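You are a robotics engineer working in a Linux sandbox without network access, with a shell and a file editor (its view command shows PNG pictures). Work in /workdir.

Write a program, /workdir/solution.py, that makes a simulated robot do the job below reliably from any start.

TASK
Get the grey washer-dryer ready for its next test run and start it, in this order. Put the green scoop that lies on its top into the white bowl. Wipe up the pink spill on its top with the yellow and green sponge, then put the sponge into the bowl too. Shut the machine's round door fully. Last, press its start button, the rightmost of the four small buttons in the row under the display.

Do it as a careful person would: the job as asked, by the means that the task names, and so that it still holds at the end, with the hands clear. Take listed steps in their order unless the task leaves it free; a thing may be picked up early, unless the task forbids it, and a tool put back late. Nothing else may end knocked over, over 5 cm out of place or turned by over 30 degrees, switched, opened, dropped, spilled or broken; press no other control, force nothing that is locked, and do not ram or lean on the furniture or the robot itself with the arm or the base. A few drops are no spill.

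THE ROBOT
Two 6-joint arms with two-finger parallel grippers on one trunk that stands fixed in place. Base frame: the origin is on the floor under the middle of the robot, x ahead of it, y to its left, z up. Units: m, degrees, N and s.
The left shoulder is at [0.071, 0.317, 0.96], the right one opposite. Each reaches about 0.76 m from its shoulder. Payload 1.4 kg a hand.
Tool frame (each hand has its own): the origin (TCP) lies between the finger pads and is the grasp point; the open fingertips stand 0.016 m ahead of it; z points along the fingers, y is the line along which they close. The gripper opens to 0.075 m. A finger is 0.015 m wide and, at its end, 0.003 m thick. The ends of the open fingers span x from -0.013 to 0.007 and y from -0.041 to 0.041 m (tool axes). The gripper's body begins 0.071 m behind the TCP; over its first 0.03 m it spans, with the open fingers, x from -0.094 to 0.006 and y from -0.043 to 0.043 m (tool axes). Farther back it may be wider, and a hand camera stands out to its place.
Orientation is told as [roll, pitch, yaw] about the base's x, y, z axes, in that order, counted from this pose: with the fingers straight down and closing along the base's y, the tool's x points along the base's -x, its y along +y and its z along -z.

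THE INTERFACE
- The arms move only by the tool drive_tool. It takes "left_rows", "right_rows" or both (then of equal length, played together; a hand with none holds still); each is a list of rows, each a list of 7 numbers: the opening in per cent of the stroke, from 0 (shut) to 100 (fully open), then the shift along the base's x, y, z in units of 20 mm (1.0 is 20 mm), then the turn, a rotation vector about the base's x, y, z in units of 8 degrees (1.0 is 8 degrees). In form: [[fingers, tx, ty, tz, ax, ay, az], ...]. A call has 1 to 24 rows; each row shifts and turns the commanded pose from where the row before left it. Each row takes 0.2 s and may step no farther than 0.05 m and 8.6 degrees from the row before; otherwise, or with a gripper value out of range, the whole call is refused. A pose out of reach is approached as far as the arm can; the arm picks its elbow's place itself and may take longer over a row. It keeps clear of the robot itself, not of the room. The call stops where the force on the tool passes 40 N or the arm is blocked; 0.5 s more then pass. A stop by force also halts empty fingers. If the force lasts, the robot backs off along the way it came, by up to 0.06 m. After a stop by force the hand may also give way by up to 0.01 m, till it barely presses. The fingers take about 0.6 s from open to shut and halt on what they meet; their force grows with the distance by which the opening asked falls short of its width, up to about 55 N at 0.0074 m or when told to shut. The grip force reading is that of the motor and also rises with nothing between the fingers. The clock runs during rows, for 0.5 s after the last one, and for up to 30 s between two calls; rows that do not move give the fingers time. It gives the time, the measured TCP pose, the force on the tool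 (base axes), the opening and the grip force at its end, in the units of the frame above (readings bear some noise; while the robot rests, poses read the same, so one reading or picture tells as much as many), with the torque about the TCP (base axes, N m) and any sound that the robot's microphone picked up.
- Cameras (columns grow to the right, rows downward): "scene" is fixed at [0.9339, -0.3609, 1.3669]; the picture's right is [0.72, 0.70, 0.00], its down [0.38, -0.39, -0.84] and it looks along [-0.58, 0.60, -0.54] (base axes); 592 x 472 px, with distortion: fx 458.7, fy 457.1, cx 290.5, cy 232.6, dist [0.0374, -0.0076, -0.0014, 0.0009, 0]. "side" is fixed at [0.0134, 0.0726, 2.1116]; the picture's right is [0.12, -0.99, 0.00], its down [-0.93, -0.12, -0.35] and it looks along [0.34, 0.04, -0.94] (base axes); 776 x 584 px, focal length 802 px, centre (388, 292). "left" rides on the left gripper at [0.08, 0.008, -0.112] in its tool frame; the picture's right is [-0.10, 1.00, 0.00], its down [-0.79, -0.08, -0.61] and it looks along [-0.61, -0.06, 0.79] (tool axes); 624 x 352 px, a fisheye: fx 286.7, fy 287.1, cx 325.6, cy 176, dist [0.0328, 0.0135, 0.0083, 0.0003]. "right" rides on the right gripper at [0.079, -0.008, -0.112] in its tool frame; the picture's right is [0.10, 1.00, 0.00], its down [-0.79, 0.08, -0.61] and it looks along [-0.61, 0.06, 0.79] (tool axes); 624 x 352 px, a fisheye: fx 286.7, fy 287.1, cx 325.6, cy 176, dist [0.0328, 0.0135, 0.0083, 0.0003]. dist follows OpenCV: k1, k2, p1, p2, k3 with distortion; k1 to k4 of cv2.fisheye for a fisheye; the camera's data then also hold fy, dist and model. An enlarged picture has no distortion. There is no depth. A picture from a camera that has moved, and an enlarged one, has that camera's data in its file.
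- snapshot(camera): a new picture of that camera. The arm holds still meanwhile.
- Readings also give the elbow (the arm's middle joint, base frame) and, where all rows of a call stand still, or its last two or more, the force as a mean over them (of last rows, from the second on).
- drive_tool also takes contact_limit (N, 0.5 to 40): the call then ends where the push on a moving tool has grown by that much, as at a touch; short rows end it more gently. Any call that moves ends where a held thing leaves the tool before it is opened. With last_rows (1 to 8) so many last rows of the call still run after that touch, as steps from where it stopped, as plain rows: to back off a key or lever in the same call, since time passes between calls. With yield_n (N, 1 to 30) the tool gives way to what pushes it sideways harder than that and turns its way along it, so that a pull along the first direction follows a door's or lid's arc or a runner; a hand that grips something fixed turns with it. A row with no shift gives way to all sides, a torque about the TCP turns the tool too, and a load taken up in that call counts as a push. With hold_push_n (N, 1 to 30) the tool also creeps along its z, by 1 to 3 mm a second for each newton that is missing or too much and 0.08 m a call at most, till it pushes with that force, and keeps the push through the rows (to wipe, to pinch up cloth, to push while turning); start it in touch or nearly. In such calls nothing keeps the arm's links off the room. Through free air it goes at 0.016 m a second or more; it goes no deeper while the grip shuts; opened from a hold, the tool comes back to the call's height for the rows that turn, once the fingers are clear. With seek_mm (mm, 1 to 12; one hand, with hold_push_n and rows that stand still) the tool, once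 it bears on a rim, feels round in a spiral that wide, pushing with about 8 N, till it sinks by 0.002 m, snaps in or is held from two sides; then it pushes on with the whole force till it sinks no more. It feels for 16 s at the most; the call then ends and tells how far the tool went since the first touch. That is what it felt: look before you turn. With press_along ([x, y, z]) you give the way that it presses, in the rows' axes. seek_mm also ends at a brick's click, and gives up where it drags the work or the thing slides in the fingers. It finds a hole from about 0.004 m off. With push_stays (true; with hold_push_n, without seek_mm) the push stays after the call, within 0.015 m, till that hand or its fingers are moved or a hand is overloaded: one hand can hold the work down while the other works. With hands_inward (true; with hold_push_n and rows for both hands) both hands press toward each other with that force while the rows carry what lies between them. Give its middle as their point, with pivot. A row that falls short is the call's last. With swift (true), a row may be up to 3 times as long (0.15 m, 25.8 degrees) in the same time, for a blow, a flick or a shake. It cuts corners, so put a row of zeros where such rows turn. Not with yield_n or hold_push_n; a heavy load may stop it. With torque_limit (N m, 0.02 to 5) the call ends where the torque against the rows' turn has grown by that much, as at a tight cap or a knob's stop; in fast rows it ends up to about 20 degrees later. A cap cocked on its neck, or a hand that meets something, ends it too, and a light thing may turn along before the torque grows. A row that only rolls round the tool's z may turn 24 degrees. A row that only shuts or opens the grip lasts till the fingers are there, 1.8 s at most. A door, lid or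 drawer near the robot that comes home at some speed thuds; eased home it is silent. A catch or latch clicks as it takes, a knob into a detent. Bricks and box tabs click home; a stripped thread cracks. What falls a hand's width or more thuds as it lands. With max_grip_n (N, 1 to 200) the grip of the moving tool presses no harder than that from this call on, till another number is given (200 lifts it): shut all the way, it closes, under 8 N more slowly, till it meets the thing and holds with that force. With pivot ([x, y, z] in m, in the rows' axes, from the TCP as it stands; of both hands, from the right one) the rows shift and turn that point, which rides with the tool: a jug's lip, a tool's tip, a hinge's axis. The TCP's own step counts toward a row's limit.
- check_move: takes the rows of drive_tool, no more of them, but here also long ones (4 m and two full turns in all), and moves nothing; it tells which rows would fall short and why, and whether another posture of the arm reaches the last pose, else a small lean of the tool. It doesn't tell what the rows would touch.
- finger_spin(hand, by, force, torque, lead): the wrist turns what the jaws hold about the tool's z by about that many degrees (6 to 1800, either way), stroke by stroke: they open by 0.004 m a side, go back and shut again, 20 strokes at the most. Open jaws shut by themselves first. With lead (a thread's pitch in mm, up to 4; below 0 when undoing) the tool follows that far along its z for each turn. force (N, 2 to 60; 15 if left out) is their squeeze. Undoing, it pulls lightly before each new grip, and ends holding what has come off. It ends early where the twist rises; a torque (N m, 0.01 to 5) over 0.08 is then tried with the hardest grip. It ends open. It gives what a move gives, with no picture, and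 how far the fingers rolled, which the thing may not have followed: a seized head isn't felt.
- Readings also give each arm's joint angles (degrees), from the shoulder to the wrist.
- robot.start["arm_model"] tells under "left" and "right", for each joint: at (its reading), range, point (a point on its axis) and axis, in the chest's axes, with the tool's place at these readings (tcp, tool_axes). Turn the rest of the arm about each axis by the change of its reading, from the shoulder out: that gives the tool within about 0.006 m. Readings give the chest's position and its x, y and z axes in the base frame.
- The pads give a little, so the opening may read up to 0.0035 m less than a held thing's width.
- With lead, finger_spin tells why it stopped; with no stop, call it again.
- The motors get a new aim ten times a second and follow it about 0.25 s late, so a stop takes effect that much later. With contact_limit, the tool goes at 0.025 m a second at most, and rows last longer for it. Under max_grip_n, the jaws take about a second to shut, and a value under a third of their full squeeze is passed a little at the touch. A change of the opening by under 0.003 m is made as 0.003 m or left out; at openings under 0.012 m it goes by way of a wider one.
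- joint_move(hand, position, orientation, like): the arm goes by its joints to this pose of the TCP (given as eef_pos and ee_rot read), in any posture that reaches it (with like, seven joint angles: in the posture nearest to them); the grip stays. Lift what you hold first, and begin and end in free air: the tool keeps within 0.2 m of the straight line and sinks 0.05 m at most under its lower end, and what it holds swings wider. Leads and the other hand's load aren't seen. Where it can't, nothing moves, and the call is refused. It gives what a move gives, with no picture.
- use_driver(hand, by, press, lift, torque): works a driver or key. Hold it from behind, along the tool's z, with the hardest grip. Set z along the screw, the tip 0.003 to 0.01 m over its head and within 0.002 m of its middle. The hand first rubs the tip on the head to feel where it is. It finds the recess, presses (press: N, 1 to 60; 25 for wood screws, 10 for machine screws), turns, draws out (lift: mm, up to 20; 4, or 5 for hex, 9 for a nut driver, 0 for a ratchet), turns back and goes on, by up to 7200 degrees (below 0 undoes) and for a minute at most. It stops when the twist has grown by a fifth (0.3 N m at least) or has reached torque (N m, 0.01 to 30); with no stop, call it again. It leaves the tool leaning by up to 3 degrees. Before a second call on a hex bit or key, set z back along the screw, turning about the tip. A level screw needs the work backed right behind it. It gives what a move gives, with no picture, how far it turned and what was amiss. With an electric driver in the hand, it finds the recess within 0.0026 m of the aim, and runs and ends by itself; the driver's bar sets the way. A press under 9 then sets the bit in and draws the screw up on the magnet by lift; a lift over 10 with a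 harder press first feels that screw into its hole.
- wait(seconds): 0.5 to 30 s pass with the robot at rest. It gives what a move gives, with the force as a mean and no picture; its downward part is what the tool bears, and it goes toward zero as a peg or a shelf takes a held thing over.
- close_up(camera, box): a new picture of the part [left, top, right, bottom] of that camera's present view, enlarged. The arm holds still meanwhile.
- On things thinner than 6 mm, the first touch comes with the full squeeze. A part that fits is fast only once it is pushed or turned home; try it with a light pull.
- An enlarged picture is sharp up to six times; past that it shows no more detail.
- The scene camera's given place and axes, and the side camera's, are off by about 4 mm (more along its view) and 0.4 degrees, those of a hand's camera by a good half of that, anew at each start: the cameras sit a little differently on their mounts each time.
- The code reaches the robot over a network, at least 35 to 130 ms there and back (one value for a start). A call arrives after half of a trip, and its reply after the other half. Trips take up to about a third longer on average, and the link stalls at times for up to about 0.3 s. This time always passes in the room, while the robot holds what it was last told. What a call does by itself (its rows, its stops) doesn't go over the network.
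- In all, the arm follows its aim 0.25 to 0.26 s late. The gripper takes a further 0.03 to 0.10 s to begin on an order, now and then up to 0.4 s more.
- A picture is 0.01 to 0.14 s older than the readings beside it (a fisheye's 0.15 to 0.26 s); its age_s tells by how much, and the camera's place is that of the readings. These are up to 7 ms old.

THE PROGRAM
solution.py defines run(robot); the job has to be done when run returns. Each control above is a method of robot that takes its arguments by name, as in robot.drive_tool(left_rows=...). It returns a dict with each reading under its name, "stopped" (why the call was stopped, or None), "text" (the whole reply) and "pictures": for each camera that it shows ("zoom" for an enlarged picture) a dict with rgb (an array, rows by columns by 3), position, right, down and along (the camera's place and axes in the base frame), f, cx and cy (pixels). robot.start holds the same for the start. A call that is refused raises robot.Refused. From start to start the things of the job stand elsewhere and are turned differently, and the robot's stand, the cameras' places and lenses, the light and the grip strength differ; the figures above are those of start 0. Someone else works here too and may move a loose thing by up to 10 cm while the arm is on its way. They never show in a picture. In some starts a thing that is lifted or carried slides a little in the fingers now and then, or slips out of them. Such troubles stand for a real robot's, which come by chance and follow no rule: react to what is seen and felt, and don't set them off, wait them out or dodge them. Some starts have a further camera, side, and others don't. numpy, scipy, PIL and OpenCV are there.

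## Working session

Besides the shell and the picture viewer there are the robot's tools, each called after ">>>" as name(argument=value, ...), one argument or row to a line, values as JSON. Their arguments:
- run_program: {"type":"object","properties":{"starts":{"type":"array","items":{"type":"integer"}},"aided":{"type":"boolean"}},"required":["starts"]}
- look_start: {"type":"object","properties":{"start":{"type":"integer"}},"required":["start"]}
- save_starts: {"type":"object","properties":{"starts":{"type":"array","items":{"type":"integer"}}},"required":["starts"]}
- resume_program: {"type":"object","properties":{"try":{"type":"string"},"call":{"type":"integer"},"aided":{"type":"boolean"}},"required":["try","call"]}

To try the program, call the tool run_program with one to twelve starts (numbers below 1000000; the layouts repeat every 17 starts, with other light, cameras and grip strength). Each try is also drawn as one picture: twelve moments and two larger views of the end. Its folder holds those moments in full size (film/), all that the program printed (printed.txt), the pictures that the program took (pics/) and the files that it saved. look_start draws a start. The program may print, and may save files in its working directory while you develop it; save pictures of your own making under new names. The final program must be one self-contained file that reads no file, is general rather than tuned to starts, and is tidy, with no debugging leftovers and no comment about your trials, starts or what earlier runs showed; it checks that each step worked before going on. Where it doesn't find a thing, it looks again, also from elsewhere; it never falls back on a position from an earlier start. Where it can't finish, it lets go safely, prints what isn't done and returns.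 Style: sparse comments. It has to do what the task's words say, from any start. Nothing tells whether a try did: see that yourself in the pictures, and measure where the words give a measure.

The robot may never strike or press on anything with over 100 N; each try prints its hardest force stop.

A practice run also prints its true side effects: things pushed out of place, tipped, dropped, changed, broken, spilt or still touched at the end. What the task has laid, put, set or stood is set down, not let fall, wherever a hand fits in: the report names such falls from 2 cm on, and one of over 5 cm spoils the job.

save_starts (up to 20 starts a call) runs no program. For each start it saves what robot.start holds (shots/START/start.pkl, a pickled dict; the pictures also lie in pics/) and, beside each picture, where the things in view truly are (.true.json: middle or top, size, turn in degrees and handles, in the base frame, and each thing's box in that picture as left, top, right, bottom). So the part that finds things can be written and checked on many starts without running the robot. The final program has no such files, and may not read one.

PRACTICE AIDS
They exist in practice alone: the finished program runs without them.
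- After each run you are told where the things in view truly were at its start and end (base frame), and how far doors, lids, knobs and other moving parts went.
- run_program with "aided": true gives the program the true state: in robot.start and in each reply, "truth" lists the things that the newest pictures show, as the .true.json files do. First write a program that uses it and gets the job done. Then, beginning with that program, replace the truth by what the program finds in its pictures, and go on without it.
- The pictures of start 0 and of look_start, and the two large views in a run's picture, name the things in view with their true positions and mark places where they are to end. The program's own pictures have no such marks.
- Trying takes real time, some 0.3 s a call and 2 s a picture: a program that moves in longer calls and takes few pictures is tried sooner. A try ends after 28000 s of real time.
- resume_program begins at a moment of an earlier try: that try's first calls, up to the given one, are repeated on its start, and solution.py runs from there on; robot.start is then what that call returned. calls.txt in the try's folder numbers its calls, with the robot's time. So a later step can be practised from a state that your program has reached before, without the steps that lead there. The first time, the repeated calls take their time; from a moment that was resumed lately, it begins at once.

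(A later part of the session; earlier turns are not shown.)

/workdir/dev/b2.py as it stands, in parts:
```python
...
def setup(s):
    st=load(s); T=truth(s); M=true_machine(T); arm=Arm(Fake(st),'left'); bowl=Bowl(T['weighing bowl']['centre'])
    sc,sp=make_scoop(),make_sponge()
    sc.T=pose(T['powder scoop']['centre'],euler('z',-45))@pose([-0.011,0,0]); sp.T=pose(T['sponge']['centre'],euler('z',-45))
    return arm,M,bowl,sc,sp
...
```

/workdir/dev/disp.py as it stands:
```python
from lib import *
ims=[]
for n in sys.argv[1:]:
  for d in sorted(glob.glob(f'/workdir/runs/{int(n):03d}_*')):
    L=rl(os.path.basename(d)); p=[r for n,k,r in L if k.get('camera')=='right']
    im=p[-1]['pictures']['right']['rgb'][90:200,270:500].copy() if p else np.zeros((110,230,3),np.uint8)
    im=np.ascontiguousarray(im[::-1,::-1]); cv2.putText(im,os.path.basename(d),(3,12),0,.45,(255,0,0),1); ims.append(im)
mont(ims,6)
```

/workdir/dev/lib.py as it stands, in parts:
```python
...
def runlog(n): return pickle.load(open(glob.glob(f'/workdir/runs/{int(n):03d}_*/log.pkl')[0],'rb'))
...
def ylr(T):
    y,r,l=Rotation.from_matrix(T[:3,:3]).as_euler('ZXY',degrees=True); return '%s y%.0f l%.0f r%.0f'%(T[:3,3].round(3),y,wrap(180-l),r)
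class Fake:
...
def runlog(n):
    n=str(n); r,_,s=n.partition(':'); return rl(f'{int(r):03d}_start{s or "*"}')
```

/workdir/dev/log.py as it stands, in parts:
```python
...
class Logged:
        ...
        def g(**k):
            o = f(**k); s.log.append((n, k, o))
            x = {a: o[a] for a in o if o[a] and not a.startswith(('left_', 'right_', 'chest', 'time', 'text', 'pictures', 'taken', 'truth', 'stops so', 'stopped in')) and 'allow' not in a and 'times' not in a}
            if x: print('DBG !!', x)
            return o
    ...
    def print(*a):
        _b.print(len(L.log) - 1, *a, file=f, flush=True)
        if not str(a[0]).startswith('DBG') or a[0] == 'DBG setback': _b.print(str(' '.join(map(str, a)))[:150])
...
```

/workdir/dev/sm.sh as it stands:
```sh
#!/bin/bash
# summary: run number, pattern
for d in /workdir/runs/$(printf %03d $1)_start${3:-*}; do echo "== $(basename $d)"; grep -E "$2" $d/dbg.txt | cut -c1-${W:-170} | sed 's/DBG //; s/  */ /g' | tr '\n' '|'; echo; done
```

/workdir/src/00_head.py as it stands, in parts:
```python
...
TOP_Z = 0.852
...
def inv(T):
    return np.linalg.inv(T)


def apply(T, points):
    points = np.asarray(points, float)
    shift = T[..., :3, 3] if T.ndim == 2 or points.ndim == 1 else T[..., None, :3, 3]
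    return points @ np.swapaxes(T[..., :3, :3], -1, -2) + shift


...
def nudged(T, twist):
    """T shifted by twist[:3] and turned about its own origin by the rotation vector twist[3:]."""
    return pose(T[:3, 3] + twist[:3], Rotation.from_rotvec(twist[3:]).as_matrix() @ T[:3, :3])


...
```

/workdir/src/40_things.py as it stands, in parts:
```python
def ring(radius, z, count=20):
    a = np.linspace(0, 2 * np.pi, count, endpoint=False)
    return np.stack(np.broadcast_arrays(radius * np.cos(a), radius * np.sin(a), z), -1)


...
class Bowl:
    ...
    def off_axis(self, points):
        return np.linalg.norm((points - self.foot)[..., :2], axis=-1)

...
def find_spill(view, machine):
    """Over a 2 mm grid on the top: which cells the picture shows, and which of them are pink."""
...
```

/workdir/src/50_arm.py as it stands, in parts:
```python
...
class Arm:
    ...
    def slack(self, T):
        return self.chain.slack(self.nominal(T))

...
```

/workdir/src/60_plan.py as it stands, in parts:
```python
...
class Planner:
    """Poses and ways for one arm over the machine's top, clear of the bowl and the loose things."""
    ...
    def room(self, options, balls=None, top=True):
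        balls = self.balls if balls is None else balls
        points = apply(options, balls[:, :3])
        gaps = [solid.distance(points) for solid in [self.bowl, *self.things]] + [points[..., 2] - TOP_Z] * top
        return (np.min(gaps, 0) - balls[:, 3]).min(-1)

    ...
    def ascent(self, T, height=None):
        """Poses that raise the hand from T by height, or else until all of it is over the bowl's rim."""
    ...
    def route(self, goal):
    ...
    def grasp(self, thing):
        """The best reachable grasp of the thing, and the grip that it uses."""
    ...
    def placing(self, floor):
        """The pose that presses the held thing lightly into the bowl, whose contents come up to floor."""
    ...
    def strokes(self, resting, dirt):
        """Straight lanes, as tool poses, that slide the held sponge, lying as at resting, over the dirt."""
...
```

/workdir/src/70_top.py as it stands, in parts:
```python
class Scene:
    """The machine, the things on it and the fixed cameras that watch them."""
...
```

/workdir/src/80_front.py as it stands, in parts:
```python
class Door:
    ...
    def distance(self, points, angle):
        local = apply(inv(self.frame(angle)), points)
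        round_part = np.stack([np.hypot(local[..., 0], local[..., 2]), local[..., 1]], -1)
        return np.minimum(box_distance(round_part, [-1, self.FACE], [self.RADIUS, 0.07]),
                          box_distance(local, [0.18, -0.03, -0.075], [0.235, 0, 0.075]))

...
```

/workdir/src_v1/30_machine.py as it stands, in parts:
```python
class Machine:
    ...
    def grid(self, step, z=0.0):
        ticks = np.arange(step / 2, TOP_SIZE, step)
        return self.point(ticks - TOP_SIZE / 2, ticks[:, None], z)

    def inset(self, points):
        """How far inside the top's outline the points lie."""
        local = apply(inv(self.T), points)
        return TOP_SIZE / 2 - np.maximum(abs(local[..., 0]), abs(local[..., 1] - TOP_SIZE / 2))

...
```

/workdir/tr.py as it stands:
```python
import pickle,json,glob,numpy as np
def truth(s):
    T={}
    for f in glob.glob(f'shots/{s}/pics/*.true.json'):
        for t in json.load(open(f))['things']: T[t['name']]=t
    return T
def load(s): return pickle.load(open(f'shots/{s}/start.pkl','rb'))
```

>>> run_program(
  starts=[12,10,32,29,46,18],
)

```text
start 12: the program ran to its end; ended at 276 s after 162 calls; force stops 0; side effects: none; picture: runs/011_start12/film.png
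truly, at the start (base frame, m): powder scoop middle [0.581, 0.51, 0.866], turned -45.0 degrees; weighing bowl middle [0.556, 0.337, 0.902], turned -45.0 degrees; sponge middle [0.322, 0.528, 0.868]; grey washer-dryer door middle [0.267, 0.228, 0.552], turned to 25.0 degrees (shut 0.0, open 135.0); grey washer-dryer start button middle [0.369, 0.249, 0.784], slid to -0.0 (shut 0.0, open 0.002); grey washer-dryer program dial middle [0.241, 0.363, 0.797], turned to 45.0 degrees (shut 0.0, open 315.0); slim washer power button middle [-0.108, 0.781, 0.801], slid to -0.0 (shut 0.0, open 0.002); masking tape strip middle [0.33, 0.289, 0.831], turned -45.0 degrees
truly, at the end (base frame, m): powder scoop middle [0.554, 0.339, 0.864], turned 2.0 degrees; weighing bowl middle [0.556, 0.337, 0.902], turned -45.0 degrees; sponge middle [0.569, 0.341, 0.89]; grey washer-dryer door middle [0.339, 0.281, 0.552], turned to -0.0 degrees (shut 0.0, open 135.0); grey washer-dryer start button middle [0.369, 0.249, 0.784], slid to -0.0 (shut 0.0, open 0.002); grey washer-dryer power button middle [0.209, 0.408, 0.817], slid to -0.0 (shut 0.0, open 0.002); grey washer-dryer program dial middle [0.241, 0.363, 0.797], turned to 45.0 degrees (shut 0.0, open 315.0); grey washer-dryer delay button middle [0.297, 0.321, 0.784], slid to -0.0 (shut 0.0, open 0.002); slim washer power button middle [-0.108, 0.781, 0.801], slid to -0.0 (shut 0.0, open 0.002); masking tape strip middle [0.33, 0.289, 0.831], turned -45.0 degrees; grey washer-dryer rinse plus button middle [0.321, 0.297, 0.784], slid to -0.0 (shut 0.0, open 0.002); grey washer-dryer prewash button middle [0.345, 0.273, 0.784], slid to -0.0 (shut 0.0, open 0.002)
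truly, parts that move: grey washer-dryer door turns from 0 (shut) to 135 (open) degrees: 25 at the start, -0 to 25 on the way, -0 at the end; grey washer-dryer start button slides from 0 (shut) to 2 (open) mm: -0 at the start, -0 to -0 on the way, -0 at the end; grey washer-dryer program dial turns from 0 (shut) to 315 (open) degrees: 45 at the start, 45 to 45 on the way, 45 at the end; slim washer power button slides from 0 (shut) to 2 (open) mm: -0 at the start, -0 to -0 on the way, -0 at the end; grey washer-dryer power button slides from 0 (shut) to 2 (open) mm: -0 at the start, -0 to -0 on the way, -0 at the end; grey washer-dryer delay button slides from 0 (shut) to 2 (open) mm: -0 at the start, -0 to -0 on the way, -0 at the end; slim washer no spin button slides from 0 (shut) to 2 (open) mm: -0 at the start, -0 to -0 on the way, -0 at the end; grey washer-dryer rinse plus button slides from 0 (shut) to 2 (open) mm: -0 at the start, -0 to -0 on the way, -0 at the end

start 10: the program ran to its end; ended at 331 s after 204 calls; force stops 0; side effects: none; picture: runs/011_start10/film.png
truly, at the start (base frame, m): powder scoop middle [0.687, 0.474, 0.866], turned -45.0 degrees; weighing bowl middle [0.662, 0.301, 0.902], turned -45.0 degrees; sponge middle [0.429, 0.492, 0.868]; grey washer-dryer door middle [0.373, 0.192, 0.552], turned to 25.0 degrees (shut 0.0, open 135.0); grey washer-dryer start button middle [0.475, 0.213, 0.784], slid to -0.0 (shut 0.0, open 0.002); grey washer-dryer power button middle [0.315, 0.373, 0.817], slid to -0.0 (shut 0.0, open 0.002); grey washer-dryer program dial middle [0.347, 0.327, 0.797], turned to 45.0 degrees (shut 0.0, open 315.0); grey washer-dryer delay button middle [0.403, 0.285, 0.784],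 slid to -0.0 (shut 0.0, open 0.002); grey washer-dryer rinse plus button middle [0.427, 0.261, 0.784], slid to -0.0 (shut 0.0, open 0.002); masking tape strip middle [0.436, 0.254, 0.831], turned -45.0 degrees; slim washer temperature dial middle [-0.113, 0.846, 0.762], turned to 30.0 degrees (shut -90.0, open 90.0); grey washer-dryer prewash button middle [0.451, 0.237, 0.784], slid to -0.0 (shut 0.0, open 0.002)
truly, at the end (base frame, m): powder scoop middle [0.655, 0.307, 0.864], turned 10.0 degrees; weighing bowl middle [0.662, 0.301, 0.902], turned -45.0 degrees; sponge middle [0.676, 0.302, 0.889]; grey washer-dryer door middle [0.445, 0.246, 0.552], turned to -0.0 degrees (shut 0.0, open 135.0); grey washer-dryer start button middle [0.475, 0.213, 0.784], slid to -0.0 (shut 0.0, open 0.002); grey washer-dryer power button middle [0.315, 0.373, 0.817], slid to -0.0 (shut 0.0, open 0.002); grey washer-dryer program dial middle [0.347, 0.327, 0.797], turned to 45.0 degrees (shut 0.0, open 315.0); grey washer-dryer delay button middle [0.403, 0.285, 0.784], slid to -0.0 (shut 0.0, open 0.002)
truly, parts that move: grey washer-dryer door turns from 0 (shut) to 135 (open) degrees: 25 at the start, -0 to 25 on the way, -0 at the end; grey washer-dryer start button slides from 0 (shut) to 2 (open) mm: -0 at the start, -0 to -0 on the way, -0 at the end; grey washer-dryer power button slides from 0 (shut) to 2 (open) mm: -0 at the start, -0 to -0 on the way, -0 at the end; grey washer-dryer program dial turns from 0 (shut) to 315 (open) degrees: 45 at the start, 45 to 45 on the way, 45 at the end; grey washer-dryer delay button slides from 0 (shut) to 2 (open) mm: -0 at the start, -0 to -0 on the way, -0 at the end; grey washer-dryer rinse plus button slides from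 0 (shut) to 2 (open) mm: -0 at the start, -0 to -0 on the way, -0 at the end; slim washer temperature dial turns from -90 (shut) to 90 (open) degrees: 30 at the start, 30 to 30 on the way, 30 at the end; grey washer-dryer prewash button slides from 0 (shut) to 2 (open) mm: -0 at the start, -0 to -0 on the way, -0 at the end
DBG setback the machine did not start

start 32: the program ran to its end; ended at 279 s after 164 calls; force stops 0; side effects: none; picture: runs/011_start32/film.png
truly, at the start (base frame, m): powder scoop middle [0.651, 0.51, 0.866], turned -45.0 degrees; weighing bowl middle [0.626, 0.337, 0.902], turned -45.0 degrees; sponge middle [0.393, 0.528, 0.868]; grey washer-dryer door middle [0.338, 0.228, 0.552], turned to 25.0 degrees (shut 0.0, open 135.0); grey washer-dryer start button middle [0.44, 0.249, 0.784], slid to -0.0 (shut 0.0, open 0.002); grey washer-dryer power button middle [0.28, 0.408, 0.817], slid to -0.0 (shut 0.0, open 0.002); grey washer-dryer program dial middle [0.312, 0.363, 0.797], turned to 45.0 degrees (shut 0.0, open 315.0); grey washer-dryer delay button middle [0.367, 0.321, 0.784], slid to -0.0 (shut 0.0, open 0.002); grey washer-dryer rinse plus button middle [0.392, 0.297, 0.784], slid to -0.0 (shut 0.0, open 0.002); masking tape strip middle [0.401, 0.289, 0.831], turned -45.0 degrees; grey washer-dryer prewash button middle [0.416, 0.273, 0.784], slid to -0.0 (shut 0.0, open 0.002)
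truly, at the end (base frame, m): powder scoop middle [0.621, 0.334, 0.864], turned -10.0 degrees; weighing bowl middle [0.626, 0.337, 0.902], turned -45.0 degrees; sponge middle [0.638, 0.343, 0.89]; grey washer-dryer door middle [0.41, 0.281, 0.552], turned to -0.0 degrees (shut 0.0, open 135.0); grey washer-dryer start button middle [0.44, 0.249, 0.784], slid to -0.0 (shut 0.0, open 0.002); grey washer-dryer power button middle [0.28, 0.408, 0.817], slid to -0.0 (shut 0.0, open 0.002); grey washer-dryer program dial middle [0.312, 0.363, 0.797], turned to 45.0 degrees (shut 0.0, open 315.0); grey washer-dryer delay button middle [0.367, 0.321, 0.784], slid to -0.0 (shut 0.0, open 0.002); masking tape strip middle [0.401, 0.289, 0.831], turned -45.0 degrees; grey washer-dryer rinse plus button middle [0.392, 0.297, 0.784], slid to -0.0 (shut 0.0, open 0.002)
truly, parts that move: grey washer-dryer door turns from 0 (shut) to 135 (open) degrees: 25 at the start, -0 to 25 on the way, -0 at the end; grey washer-dryer start button slides from 0 (shut) to 2 (open) mm: -0 at the start, -0 to -0 on the way, -0 at the end; grey washer-dryer power button slides from 0 (shut) to 2 (open) mm: -0 at the start, -0 to -0 on the way, -0 at the end; grey washer-dryer program dial turns from 0 (shut) to 315 (open) degrees: 45 at the start, 45 to 45 on the way, 45 at the end; grey washer-dryer delay button slides from 0 (shut) to 2 (open) mm: -0 at the start, -0 to -0 on the way, -0 at the end; grey washer-dryer rinse plus button slides from 0 (shut) to 2 (open) mm: -0 at the start, -0 to -0 on the way, -0 at the end; grey washer-dryer prewash button slides from 0 (shut) to 2 (open) mm: -0 at the start, -0 to -0 on the way, -0 at the end; grey washer-dryer spin dial turns from -90 (shut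) to 90 (open) degrees: 30 at the start, 30 to 30 on the way, 30 at the end

start 29: the program ran to its end; ended at 275 s after 157 calls; force stops 0; side effects: none; picture: runs/011_start29/film.png
truly, at the start (base frame, m): powder scoop middle [0.581, 0.51, 0.866], turned -45.0 degrees; weighing bowl middle [0.556, 0.337, 0.902], turned -45.0 degrees; sponge middle [0.322, 0.528, 0.868]; grey washer-dryer door middle [0.267, 0.228, 0.552], turned to 25.0 degrees (shut 0.0, open 135.0); grey washer-dryer start button middle [0.369, 0.249, 0.784], slid to -0.0 (shut 0.0, open 0.002); grey washer-dryer power button middle [0.209, 0.408, 0.817], slid to -0.0 (shut 0.0, open 0.002); grey washer-dryer program dial middle [0.241, 0.363, 0.797], turned to 45.0 degrees (shut 0.0, open 315.0); grey washer-dryer delay button middle [0.297, 0.321, 0.784], slid to -0.0 (shut 0.0, open 0.002); grey washer-dryer rinse plus button middle [0.321, 0.297, 0.784], slid to -0.0 (shut 0.0, open 0.002); masking tape strip middle [0.33, 0.289, 0.831], turned -45.0 degrees; grey washer-dryer prewash button middle [0.345, 0.273, 0.784], slid to -0.0 (shut 0.0, open 0.002)
truly, at the end (base frame, m): powder scoop middle [0.548, 0.337, 0.864], turned 6.0 degrees; weighing bowl middle [0.556, 0.337, 0.902], turned -45.0 degrees; sponge middle [0.565, 0.343, 0.89]; grey washer-dryer door middle [0.339, 0.281, 0.552], turned to -0.0 degrees (shut 0.0, open 135.0); grey washer-dryer start button middle [0.369, 0.249, 0.784], slid to -0.0 (shut 0.0, open 0.002); grey washer-dryer power button middle [0.209, 0.408, 0.817], slid to -0.0 (shut 0.0, open 0.002); grey washer-dryer program dial middle [0.241, 0.363, 0.797], turned to 45.0 degrees (shut 0.0, open 315.0); grey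 washer-dryer delay button middle [0.297, 0.321, 0.784], slid to -0.0 (shut 0.0, open 0.002); masking tape strip middle [0.33, 0.289, 0.831], turned -45.0 degrees; grey washer-dryer rinse plus button middle [0.321, 0.297, 0.784], slid to -0.0 (shut 0.0, open 0.002); grey washer-dryer prewash button middle [0.345, 0.273, 0.784], slid to -0.0 (shut 0.0, open 0.002)
truly, parts that move: grey washer-dryer door turns from 0 (shut) to 135 (open) degrees: 25 at the start, -0 to 25 on the way, -0 at the end; grey washer-dryer start button slides from 0 (shut) to 2 (open) mm: -0 at the start, -0 to -0 on the way, -0 at the end; grey washer-dryer power button slides from 0 (shut) to 2 (open) mm: -0 at the start, -0 to -0 on the way, -0 at the end; grey washer-dryer program dial turns from 0 (shut) to 315 (open) degrees: 45 at the start, 45 to 45 on the way, 45 at the end; grey washer-dryer delay button slides from 0 (shut) to 2 (open) mm: -0 at the start, -0 to -0 on the way, -0 at the end; grey washer-dryer rinse plus button slides from 0 (shut) to 2 (open) mm: -0 at the start, -0 to -0 on the way, -0 at the end; grey washer-dryer prewash button slides from 0 (shut) to 2 (open) mm: -0 at the start, -0 to -0 on the way, -0 at the end; slim washer power button slides from 0 (shut) to 2 (open) mm: -0 at the start, -0 to -0 on the way, -0 at the end

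start 46: the program ran to its end; ended at 287 s after 167 calls; force stops 0; side effects: none; picture: runs/011_start46/film.png
truly, at the start (base frame, m): powder scoop middle [0.581, 0.51, 0.866], turned -45.0 degrees; weighing bowl middle [0.556, 0.337, 0.902], turned -45.0 degrees; sponge middle [0.322, 0.528, 0.868]; grey washer-dryer door middle [0.267, 0.228, 0.552], turned to 25.0 degrees (shut 0.0, open 135.0); grey washer-dryer start button middle [0.369, 0.249, 0.784], slid to -0.0 (shut 0.0, open 0.002); grey washer-dryer power button middle [0.209, 0.408, 0.817], slid to -0.0 (shut 0.0, open 0.002); grey washer-dryer program dial middle [0.241, 0.363, 0.797], turned to 45.0 degrees (shut 0.0, open 315.0); grey washer-dryer delay button middle [0.297, 0.321, 0.784], slid to -0.0 (shut 0.0, open 0.002); grey washer-dryer rinse plus button middle [0.321, 0.297, 0.784], slid to -0.0 (shut 0.0, open 0.002); masking tape strip middle [0.33, 0.289, 0.831], turned -45.0 degrees; grey washer-dryer prewash button middle [0.345, 0.273, 0.784], slid to -0.0 (shut 0.0, open 0.002)
truly, at the end (base frame, m): powder scoop middle [0.55, 0.328, 0.864], turned 9.0 degrees; weighing bowl middle [0.556, 0.337, 0.902], turned -45.0 degrees; sponge middle [0.565, 0.344, 0.889]; grey washer-dryer door middle [0.339, 0.281, 0.552], turned to -0.0 degrees (shut 0.0, open 135.0); grey washer-dryer start button middle [0.369, 0.249, 0.784], slid to -0.0 (shut 0.0, open 0.002); grey washer-dryer power button middle [0.209, 0.408, 0.817], slid to -0.0 (shut 0.0, open 0.002); grey washer-dryer program dial middle [0.241, 0.363, 0.797], turned to 45.0 degrees (shut 0.0, open 315.0); grey washer-dryer delay button middle [0.297, 0.321, 0.784], slid to -0.0 (shut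 0.0, open 0.002); masking tape strip middle [0.33, 0.289, 0.831], turned -45.0 degrees; grey washer-dryer rinse plus button middle [0.321, 0.297, 0.784], slid to -0.0 (shut 0.0, open 0.002); grey washer-dryer prewash button middle [0.345, 0.273, 0.784], slid to -0.0 (shut 0.0, open 0.002)
truly, parts that move: grey washer-dryer door turns from 0 (shut) to 135 (open) degrees: 25 at the start, -0 to 25 on the way, -0 at the end; grey washer-dryer start button slides from 0 (shut) to 2 (open) mm: -0 at the start, -0 to -0 on the way, -0 at the end; grey washer-dryer power button slides from 0 (shut) to 2 (open) mm: -0 at the start, -0 to -0 on the way, -0 at the end; grey washer-dryer program dial turns from 0 (shut) to 315 (open) degrees: 45 at the start, 45 to 45 on the way, 45 at the end; grey washer-dryer delay button slides from 0 (shut) to 2 (open) mm: -0 at the start, -0 to -0 on the way, -0 at the end; grey washer-dryer rinse plus button slides from 0 (shut) to 2 (open) mm: -0 at the start, -0 to -0 on the way, -0 at the end; grey washer-dryer prewash button slides from 0 (shut) to 2 (open) mm: -0 at the start, -0 to -0 on the way, -0 at the end; grey washer-dryer spin dial turns from -90 (shut) to 90 (open) degrees: 30 at the start, 30 to 30 on the way, 30 at the end

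start 18: the program ran to its end; ended at 252 s after 154 calls; force stops 0; side effects: none; picture: runs/011_start18/film.png
truly, at the start (base frame, m): powder scoop middle [0.687, 0.474, 0.866], turned -45.0 degrees; weighing bowl middle [0.662, 0.301, 0.902], turned -45.0 degrees; sponge middle [0.429, 0.492, 0.868]; grey washer-dryer door middle [0.373, 0.192, 0.552], turned to 25.0 degrees (shut 0.0, open 135.0); grey washer-dryer start button middle [0.475, 0.213, 0.784], slid to -0.0 (shut 0.0, open 0.002); grey washer-dryer power button middle [0.315, 0.373, 0.817], slid to -0.0 (shut 0.0, open 0.002); grey washer-dryer program dial middle [0.347, 0.327, 0.797], turned to 45.0 degrees (shut 0.0, open 315.0); grey washer-dryer delay button middle [0.403, 0.285, 0.784], slid to -0.0 (shut 0.0, open 0.002); slim washer temperature dial middle [-0.113, 0.846, 0.762], turned to 30.0 degrees (shut -90.0, open 90.0); grey washer-dryer rinse plus button middle [0.427, 0.261, 0.784], slid to -0.0 (shut 0.0, open 0.002); masking tape strip middle [0.436, 0.254, 0.831], turned -45.0 degrees
truly, at the end (base frame, m): powder scoop middle [0.664, 0.286, 0.867], turned 24.0 degrees; weighing bowl middle [0.663, 0.301, 0.902], turned -45.0 degrees; sponge middle [0.659, 0.314, 0.886]; grey washer-dryer door middle [0.445, 0.246, 0.552], turned to -0.0 degrees (shut 0.0, open 135.0); grey washer-dryer start button middle [0.475, 0.213, 0.784], slid to -0.0 (shut 0.0, open 0.002); grey washer-dryer power button middle [0.315, 0.373, 0.817], slid to -0.0 (shut 0.0, open 0.002); grey washer-dryer program dial middle [0.347, 0.327, 0.797], turned to 45.0 degrees (shut 0.0, open 315.0); grey washer-dryer delay button middle [0.403, 0.285, 0.784], slid to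 -0.0 (shut 0.0, open 0.002)
truly, parts that move: grey washer-dryer door turns from 0 (shut) to 135 (open) degrees: 25 at the start, -0 to 25 on the way, -0 at the end; grey washer-dryer start button slides from 0 (shut) to 2 (open) mm: -0 at the start, -0 to -0 on the way, -0 at the end; grey washer-dryer power button slides from 0 (shut) to 2 (open) mm: -0 at the start, -0 to -0 on the way, -0 at the end; grey washer-dryer program dial turns from 0 (shut) to 315 (open) degrees: 45 at the start, 45 to 45 on the way, 45 at the end; grey washer-dryer delay button slides from 0 (shut) to 2 (open) mm: -0 at the start, -0 to -0 on the way, -0 at the end; slim washer temperature dial turns from -90 (shut) to 90 (open) degrees: 30 at the start, 30 to 30 on the way, 30 at the end; grey washer-dryer rinse plus button slides from 0 (shut) to 2 (open) mm: -0 at the start, -0 to -0 on the way, -0 at the end; slim washer power button slides from 0 (shut) to 2 (open) mm: -0 at the start, -0 to -0 on the way, -0 at the end
```

```bash
cd /workdir && W=120 dev/sm.sh 11 'counting|lamp|tap|refit|hold|setback|!!' ; cd dev; python3 disp.py 11
```

```text
== 011_start10
24 hold 0.015 0.99|26 hold 0.015 0.97|31 hold 0.015 0.98|67 hold 0.0413 0.87|81 hold 0.0413 0.85|88 hold 0.0413 0.88|93 hold 0.0413 0.86|121 !! {'heard': 'click'}|140 counting 0.13 0|151 tap from [ 0.0476 -0.0119 -0.0691] [1.1 1.1 1.5]|152 tap to [ 0.0506 -0.0416 -0.0689]|162 counting 0.19 0|162 setback the machine did not start|177 counting 0.14 0|189 tap from [ 0.0482 -0.0124 -0.0709] [-0.5 -3.2 2.8]|190 !! {'heard': 'click'}|190 tap to [ 0.0498 -0.0314 -0.0689]|200 counting 0.89 469|200 lamp 3.1|200 lamp 3.1|200 lamp 3.2|
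== 011_start12
25 hold 0.0154 0.99|27 hold 0.0154 0.97|32 hold 0.0154 0.93|68 hold 0.0406 0.86|80 hold 0.0406 0.83|87 hold 0.0406 0.87|92 hold 0.0406 0.86|120 !! {'heard': 'click'}|138 counting 0.14 0|147 tap from [ 0.048 -0.0119 -0.0691] [ 1.8 -2.5 1.8]|148 !! {'heard': 'click'}|148 tap to [ 0.0498 -0.0279 -0.0655]|159 counting 0.87 232|159 lamp 2.8|159 lamp 3.0|159 lamp 2.9|
== 011_start18
24 hold 0.0151 0.98|26 hold 0.0151 0.96|31 hold 0.0151 0.99|65 hold 0.0416 0.88|77 hold 0.0416 0.86|84 hold 0.0416 0.87|89 hold 0.0416 0.88|112 !! {'heard': 'click'}|131 counting 0.26 0|140 tap from [ 0.0476 -0.0122 -0.0702] [ 0.1 -3.5 2.6]|141 !! {'heard': 'click'}|141 tap to [ 0.0491 -0.0312 -0.0642]|151 counting 0.85 440|151 lamp 3.0|151 lamp 2.9|151 lamp 3.0|
== 011_start29
23 hold 0.0153 0.98|25 hold 0.0153 0.96|30 hold 0.0153 0.98|66 hold 0.0405 0.85|78 hold 0.0405 0.82|85 hold 0.0405 0.87|90 hold 0.0405 0.86|116 !! {'heard': 'click'}|134 counting 0.09 0|142 tap from [ 0.0483 -0.0123 -0.0697] [ 0.8 -2.6 2.4]|143 !! {'heard': 'click'}|143 tap to [ 0.0491 -0.0297 -0.0642]|154 counting 0.85 403|154 lamp 3.4|154 lamp 3.2|154 lamp 3.3|
== 011_start32
27 hold 0.0154 0.99|29 hold 0.0154 0.97|34 hold 0.0154 0.98|70 hold 0.0419 0.88|84 hold 0.0419 0.84|91 hold 0.0419 0.89|96 hold 0.0419 0.87|122 !! {'heard': 'click'}|141 counting 0.32 9|149 tap from [ 0.0476 -0.012 -0.069 ] [ 0.8 -2.2 3.5]|150 !! {'heard': 'click'}|150 tap to [ 0.0484 -0.0294 -0.0625]|161 counting 0.97 357|161 lamp 3.2|161 lamp 3.5|161 lamp 3.4|
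== 011_start46
26 hold 0.0156 0.99|28 hold 0.0156 0.98|33 hold 0.0156 0.98|69 hold 0.0422 0.86|82 hold 0.0422 0.83|89 hold 0.0422 0.88|94 hold 0.0422 0.87|126 !! {'heard': 'click'}|145 counting 0.13 0|153 tap from [ 0.048 -0.0134 -0.0693] [ 0.1 -2.9 2.7]|154 !! {'heard': 'click'}|154 tap to [ 0.0485 -0.0323 -0.0629]|164 counting 0.89 377|164 lamp 3.1|164 lamp 3.0|164 lamp 3.1|
```

View /workdir/pics/m.png

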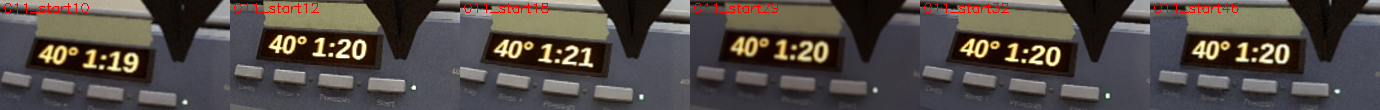

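```bash
cd /workdir && cat dev/lib.py; cat dev/b2.py | head -40; ls runs/011_start10 runs/011_start10/film; head -20 runs/011_start10/calls.txt; cat runs/011_start10/printed.txt; for d in runs/00[789]_* runs/011_*; do echo -n "$(basename $d) "; grep 'DBG spot' $d/dbg.txt | python3 -c "
import sys,ast
for l in sys.stdin:
    p=l.split(None,5); T=ast.literal_eval(p[5].strip()); print(p[3],p[4],[r[3] for r in T] if T else T,end=' | ')
print()"; done
```

```text
import sys,glob,os,pickle; sys.path[:0]=['/workdir']
from tr import *; from mont import mont
for _f in sorted(glob.glob('/workdir/src/*.py')): exec(compile(open(_f).read(),_f,'exec'))
np.set_printoptions(precision=4,suppress=True,linewidth=200)
SHOTS=[s for s in sorted(map(int,os.listdir('/workdir/shots'))) if os.path.exists(f'/workdir/shots/{s}/start.pkl')]
def runlog(n): return pickle.load(open(glob.glob(f'/workdir/runs/{int(n):03d}_*/log.pkl')[0],'rb'))
def true_machine(T):
    o=np.array(T['grey washer-dryer door']['pivot']); o[2]=TOP_Z
    return Machine(pose(o,euler('z',-45))@pose([0.202,0.0125,0]))
def outline(M):
    t=np.linspace(0,TOP_SIZE,40);h=TOP_SIZE/2
    return np.vstack([M.point(t-h,0,0),M.point(t-h,TOP_SIZE,0),M.point(-h,t,0),M.point(h,t,0)])
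def dots(im,px,c,r=1):
    for p in np.reshape(px,(-1,2)):
        if np.all(np.abs(p)<5000): cv2.circle(im,(int(round(p[0])),int(round(p[1]))),r,c,-1)
def readT(r,h): return pose(r[h+'_eef_pos'],euler('xyz',*r[h+'_ee_rot'])@np.diag([-1,1,-1]))
def tw(t): return '%s %s'%((t[:3]*1000).round(1),np.degrees(t[3:]).round(1))
def ylr(T):
    y,r,l=Rotation.from_matrix(T[:3,:3]).as_euler('ZXY',degrees=True); return '%s y%.0f l%.0f r%.0f'%(T[:3,3].round(3),y,wrap(180-l),r)
class Fake:
    def __init__(s,st): s.start=st
def rl(d): return pickle.load(open(glob.glob(f'/workdir/runs/{d}/log.pkl')[0],'rb'))
def runlog(n):
    n=str(n); r,_,s=n.partition(':'); return rl(f'{int(r):03d}_start{s or "*"}')
from lib import *
import time
def setup(s):
    st=load(s); T=truth(s); M=true_machine(T); arm=Arm(Fake(st),'left'); bowl=Bowl(T['weighing bowl']['centre'])
    sc,sp=make_scoop(),make_sponge()
    sc.T=pose(T['powder scoop']['centre'],euler('z',-45))@pose([-0.011,0,0]); sp.T=pose(T['sponge']['centre'],euler('z',-45))
    return arm,M,bowl,sc,sp
if __name__=='__main__':
  for s in (0,1,2,3):
    arm,M,bowl,sc,sp=setup(s)
    for th,fl,w in ((sc,TOP_Z,0.033),(sp,TOP_Z+0.032,0.075)):
      for lean in (0,12,24,36):
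        arm.held=None
        G,g=Planner(arm,M,bowl,[sc,sp]).grasp(th,lean)
        arm.held,arm.in_hand=th,inv(G)@th.T
        pl=Planner(arm,M,bowl,[sp],w); P=pl.placing(fl); X=P@arm.in_hand
        print(s,th.name,lean,ylr(G),'|',ylr(P),'z %.3f tilt %.0f slack %.0f room %.3f'%(X[2,3],np.degrees(np.arccos(X[2,2])),arm.slack(P),pl.room(P,pl.hand)))
runs/011_start10:
calls.txt
dbg.txt
film
film.png
log.pkl
pics
printed.txt
solution.py

runs/011_start10/film:
00_0s.png
01_26s.png
02_48s.png
03_69s.png
04_88s.png
05_110s.png
06_140s.png
07_170s.png
08_211s.png
09_249s.png
10_293s.png
11_331s.png
1 2.9 s snapshot
2 3.0 s close_up
3 3.1 s close_up
4 10.8 s drive_tool
5 13.2 s drive_tool
6 13.2 s snapshot
7 13.3 s close_up
8 13.4 s close_up
9 20.6 s drive_tool
10 22.2 s drive_tool
11 22.3 s snapshot
12 23.6 s drive_tool
13 24.6 s drive_tool
14 24.7 s snapshot
15 26.3 s drive_tool
16 27.5 s drive_tool
17 27.6 s snapshot
18 29.3 s drive_tool
19 30.3 s drive_tool
20 31.3 s drive_tool
DBG setback the machine did not start
007_start0 scoop 0.94 [0.645, 0.447, 0.869] | sponge 0.97 [0.392, 0.454, 0.868] | 
007_start1 scoop 0.94 [0.675, 0.484, 0.868] | sponge 0.97 [0.422, 0.491, 0.868] | 
008_start2 scoop 0.95 [0.647, 0.514, 0.868] | sponge 0.98 [0.396, 0.523, 0.869] | 
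008_start3 scoop 0.94 [0.578, 0.519, 0.867] | sponge 0.97 [0.325, 0.528, 0.867] | 
008_start4 scoop 0.95 [0.648, 0.522, 0.868] | sponge 0.98 [0.396, 0.532, 0.868] | 
008_start5 scoop 0.95 [0.568, 0.52, 0.867] | sponge 0.98 [0.318, 0.528, 0.869] | 
008_start6 scoop 0.95 [0.573, 0.52, 0.867] | sponge 0.98 [0.321, 0.529, 0.869] | 
008_start7 scoop 0.95 [0.577, 0.517, 0.868] | sponge 0.98 [0.323, 0.524, 0.869] | 
009_start10 scoop 0.94 [0.67, 0.484, 0.868] | sponge 0.97 [0.415, 0.492, 0.866] | 
009_start11 scoop 0.94 [0.632, 0.512, 0.869] | sponge 0.97 [0.381, 0.519, 0.869] | 
009_start12 scoop 0.95 [0.562, 0.517, 0.867] | sponge 0.97 [0.311, 0.522, 0.869] | 
009_start13 scoop 0.95 [0.571, 0.512, 0.867] | sponge 0.98 [0.319, 0.521, 0.869] | 
009_start14 scoop 0.95 [0.566, 0.523, 0.867] | sponge 0.98 [0.314, 0.53, 0.869] | 
009_start16 scoop 0.95 [0.578, 0.519, 0.867] | sponge 0.98 [0.327, 0.531, 0.869] | 
009_start8 scoop 0.94 [0.588, 0.517, 0.867] | sponge 0.98 [0.334, 0.527, 0.868] | 
009_start9 scoop 0.95 [0.643, 0.515, 0.868] | sponge 0.98 [0.392, 0.522, 0.868] | 
011_start10 scoop 0.94 [0.675, 0.485, 0.868] | sponge 0.97 [0.421, 0.493, 0.867] | 
011_start12 scoop 0.95 [0.571, 0.517, 0.867] | sponge 0.98 [0.32, 0.524, 0.868] | 
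011_start18 scoop 0.94 [0.68, 0.481, 0.867] | sponge 0.97 [0.429, 0.49, 0.868] | 
011_start29 scoop 0.94 [0.576, 0.518, 0.867] | sponge 0.97 [0.325, 0.526, 0.868] | 
011_start32 scoop 0.94 [0.642, 0.517, 0.867] | sponge 0.98 [0.389, 0.528, 0.868] | 
011_start46 scoop 0.94 [0.569, 0.518, 0.866] | sponge 0.98 [0.316, 0.526, 0.868] | 
```

```bash
cd /workdir && for d in runs/00[789]_* runs/011_*; do echo -n "$(basename $d) "; grep 'DBG bowl' $d/dbg.txt | python3 -c "
import sys,re,numpy as np
B=np.array([[float(x) for x in re.search(r'\[(.*?)\]',l).group(1).split()[:2]] for l in sys.stdin]); print(len(B),'dev',(np.linalg.norm(B-np.median(B,0),axis=1).max()*1000).round(1),end=' ')"; grep -E 'DBG door|DBG in bowl' $d/dbg.txt | sed 's/DBG //; s/\[.*//; s/in bowl//' | cut -d' ' -f2- | tr '\n' '|'; echo; done
```

```text
007_start0 11 dev 2.7  scoop 0.0 0.0| scoop 9.4 0.0| scoop 9.4 0.0| sponge 23.8 0.0| sponge 23.8 0.0|door 23.0 106.4 |
007_start1 11 dev 2.8  scoop 0.0 0.0| scoop 18.0 0.0| scoop 18.0 0.0| sponge 37.2 0.0| sponge 37.2 0.0|door 23.0 81.3 |
008_start2 11 dev 1.6  scoop 0.1 17.2| scoop 21.3 0.0| scoop 21.3 0.0| sponge 46.7 0.0| sponge 46.7 0.0|door 23.0 100.0 |
008_start3 11 dev 2.5  scoop 0.0 0.0| scoop 11.3 0.0| scoop 11.3 0.0| sponge 29.9 0.0| sponge 29.9 0.0|door 23.0 110.5 |
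008_start4 11 dev 3.3  scoop 0.0 0.0| scoop 24.9 0.0| scoop 24.9 0.0| sponge 55.5 0.0| sponge 55.5 0.0|door 23.0 102.5 |
008_start5 11 dev 2.2  scoop 0.0 0.0| scoop 24.6 0.0| scoop 24.6 0.0| sponge 51.8 0.0| sponge 51.8 0.0|door 24.0 109.8 |
008_start6 11 dev 2.2  scoop 0.0 0.0| scoop 24.9 0.0| scoop 24.9 0.0| sponge 51.4 0.0| sponge 51.4 0.0|door 23.0 84.1 |
008_start7 11 dev 2.9  scoop 0.0 0.0| scoop 16.6 0.0| scoop 16.6 0.0| sponge 37.9 0.0| sponge 37.9 0.0|door 23.0 94.2 |
009_start10 11 dev 3.0  scoop 0.0 0.0| scoop 22.0 0.0| scoop 22.0 0.0| sponge 46.6 0.0| sponge 46.6 0.0|door 24.0 42.2 |
009_start11 11 dev 4.1  scoop 0.0 0.0| scoop 12.7 0.0| scoop 12.7 0.0| sponge 24.0 0.0| sponge 24.0 0.0|door 23.0 50.2 |
009_start12 12 dev 90.6  scoop 0.0 0.0| scoop 25.9 0.0| scoop 25.9 0.0| sponge 65.0 0.0| sponge 65.0 0.0|door 23.0 53.4 |
009_start13 11 dev 2.9  scoop 0.0 0.0| scoop 11.1 0.0| scoop 11.1 0.0| sponge 23.4 0.0| sponge 23.4 0.0|door 23.0 64.4 |
009_start14 11 dev 1.8  scoop 0.0 0.0| scoop 7.1 0.0| scoop 7.1 0.0| sponge 20.8 0.0| sponge 20.8 0.0|door 23.0 47.0 |
009_start16 11 dev 2.2  scoop 0.0 0.0| scoop 23.8 0.0| scoop 23.8 0.0| sponge 51.5 0.0| sponge 51.5 0.0|door 24.0 39.6 |
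009_start8 11 dev 3.2  scoop 0.0 0.0| scoop 8.4 0.0| scoop 8.4 0.0| sponge 24.9 0.0| sponge 24.9 0.0|door 23.0 40.7 |
009_start9 12 dev 4.2  scoop 0.0 0.0| scoop 4.0 0.0| scoop 4.0 0.0| sponge 14.0 0.0| sponge 14.0 0.0|door 21.0 66.2 |
011_start10 11 dev 0.7  scoop 0.0 0.0| scoop 19.9 0.0| scoop 19.9 0.0| sponge 47.1 0.0| sponge 47.1 0.0|door 24.0 86.6 |
011_start12 11 dev 2.5  scoop 0.0 0.0| scoop 25.5 0.0| scoop 25.5 0.0| sponge 57.5 0.0| sponge 57.5 0.0|door 24.0 107.1 |
011_start18 11 dev 2.0  scoop 0.1 15.1| scoop 20.0 0.0| scoop 20.0 0.0| sponge 29.7 0.0| sponge 29.7 0.0|door 23.0 90.3 |
011_start29 11 dev 1.0  scoop 0.0 0.0| scoop 20.6 0.0| scoop 20.6 0.0| sponge 36.9 0.0| sponge 36.9 0.0|door 23.0 91.7 |
011_start32 11 dev 2.5  scoop 0.0 0.0| scoop 15.2 0.0| scoop 15.2 0.0| sponge 36.4 0.0| sponge 36.4 0.0|door 24.0 82.3 |
011_start46 12 dev 2.5  scoop 0.0 0.0| scoop 5.6 0.0| scoop 5.6 0.0| sponge 2.7 0.0| sponge 28.8 0.0|door 24.0 80.6 |
```

View /workdir/runs/011_start18/film.png

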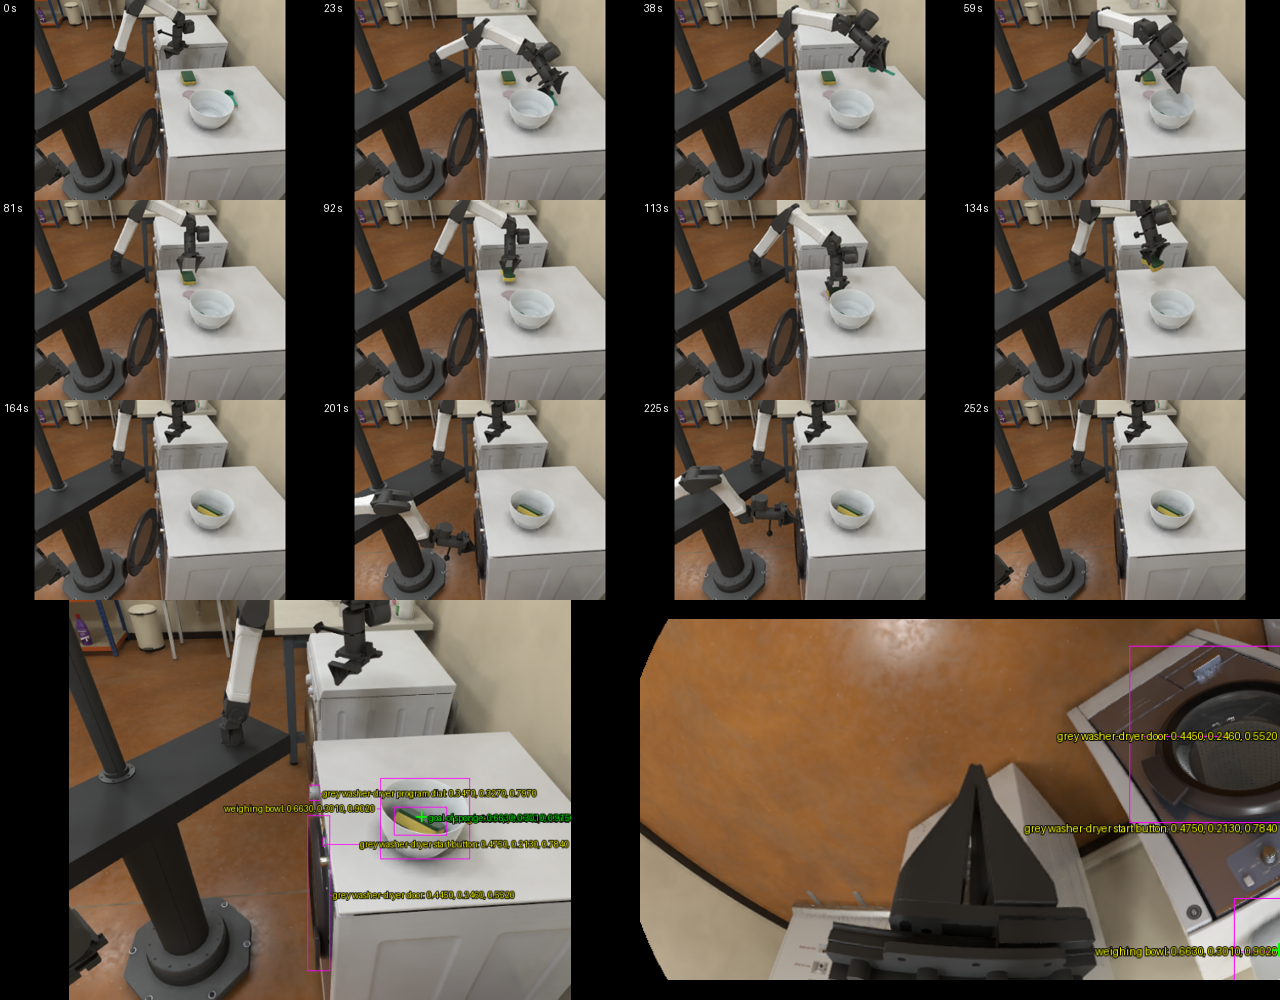

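```bash
cd /workdir/dev && nproc && cat > c1.py <<'E'
from lib import *
from b2 import setup
import time, multiprocessing as mp
def trial(i):
    rnd=np.random.default_rng(i); s=i%4
    arm,M,bowl,sc,sp=setup(s)
    which=['scoop','sponge','bowl'][(i//4)%3]
    T=truth(s)
    spill=apply(M.T,SP)+np.vstack([ring(r,0,24) for r in (0.01,0.02,0.03,0.04)])
    for _ in range(200):
        a=rnd.uniform(0,7); d=rnd.uniform(0.05,0.1)*np.array([np.cos(a),np.sin(a),0]); turn=rnd.uniform(-45,45)
        if which=='bowl':
            b=Bowl(bowl.foot+d)
            if M.inset(b.foot)>0.07 and min(b.off_axis(apply(t.T,t.points)).min() for t in (sc,sp))>0.095 and b.off_axis(spill).min()>0.06: bowl=b; break
        else:
            t=sc if which=='scoop' else sp; X=nudged(t.T,np.r_[d,0,0,np.radians(turn)]); P=apply(X,t.points)
            if M.inset(P).min()>0.005 and bowl.off_axis(P).min()>0.095: t.T=X; break
    out=f'{i} s{s} {which} {(d@M.T[:3,:3]*100)[:2].round()} t{turn:.0f}'; t0=time.time()
    try:
        things=[sc,sp]
        for th,fl,w in ((sc,TOP_Z,0.015),(sp,TOP_Z+0.028,0.041)):
            arm.held=None; arm.width=0.075
            pl=Planner(arm,M,bowl,things); G,g=pl.grasp(th); way=pl.ascent(G,0.05); r=pl.route(way[-1])
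            ms=min(arm.slack(np.array(way+r)))
            out+=f' | {th.name} gap {bowl.off_axis(apply(th.T,th.points)).min()*1e3-87:.0f} w{g.width} {ylr(G)[-14:]} room {pl.room(G)*1e3:.0f} sl {ms:.0f}'
            arm.reading=G; arm.held,arm.in_hand,arm.width=th,inv(G)@th.T,w
            pl=Planner(arm,M,bowl,things); up=pl.ascent(G); out+=f' up {min(arm.slack(np.array(up))):.0f}'
            if th is sp:
                L=pl.strokes(sp.T,spill); cov=np.zeros(len(spill),bool)
                for l in L:
                    for X in l: cov|=sp.distance(spill+[0,0,.005],X@arm.in_hand)<-0.002
                out+=f' lanes {len(L)} cov {cov.mean():.2f}'
            pl=Planner(arm,M,bowl,things,min(w+th.release,0.075)); P=pl.placing(fl); X=P@arm.in_hand; up=pl.ascent(P)
            out+=f' put z{X[2,3]:.3f} tilt {np.degrees(np.arccos(X[2,2])):.0f} room {pl.room(P,pl.hand)*1e3:.0f} sl {min(arm.slack(np.array(up))):.0f}'
            things=[sp]; arm.reading=up[-1]
    except Failed as e: out+=' FAILED '+str(e)
    return out
L=runlog('11:18'); sc=Scene(Fake(L[0][2])); v=sc.fixed['side']; pk=find_spill(v,sc.machine)[1]; c=apply(inv(sc.machine.T),sc.machine.grid(0.002)[pk]); SP=c.mean(0); print(SP,np.ptp(c,axis=0))
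with mp.Pool(3) as p:
    for o in p.imap(trial,range(int(sys.argv[1]),int(sys.argv[2]))): print(o,flush=True)
E
OMP_NUM_THREADS=1 timeout 560 python3 c1.py 0 48 > c1.txt 2>&1; cat c1.txt | sed 's/  */ /g'
```

```text
2
[-0.0521 0.1544 0. ] [0.074 0.066 0. ]
multiprocessing.pool.RemoteTraceback: 
"""
Traceback (most recent call last):
 File "/workdir/dev/c1.py", line 6, in trial
 arm,M,bowl,sc,sp=setup(s)
 ~~~~~^^^
 File "/workdir/dev/b2.py", line 4, in setup
 st=load(s); T=truth(s); M=true_machine(T); arm=Arm(Fake(st),'left'); bowl=Bowl(T['weighing bowl']['centre'])
 File "/workdir/tr.py", line 7, in load
 def load(s): return pickle.load(open(f'shots/{s}/start.pkl','rb'))
 ~~~~^^^^^^^^^^^^^^^^^^^^^^^^^^^^^
FileNotFoundError: [Errno 2] No such file or directory: 'shots/0/start.pkl'
"""

The above exception was the direct cause of the following exception:

Traceback (most recent call last):
 File "/workdir/dev/c1.py", line 40, in <module>
 for o in p.imap(trial,range(int(sys.argv[1]),int(sys.argv[2]))): print(o,flush=True)
 ~~~~~~^^^^^^^^^^^^^^^^^^^^^^^^^^^^^^^^^^^^^^^^^^^^^^^^
FileNotFoundError: [Errno 2] No such file or directory: 'shots/0/start.pkl'
```

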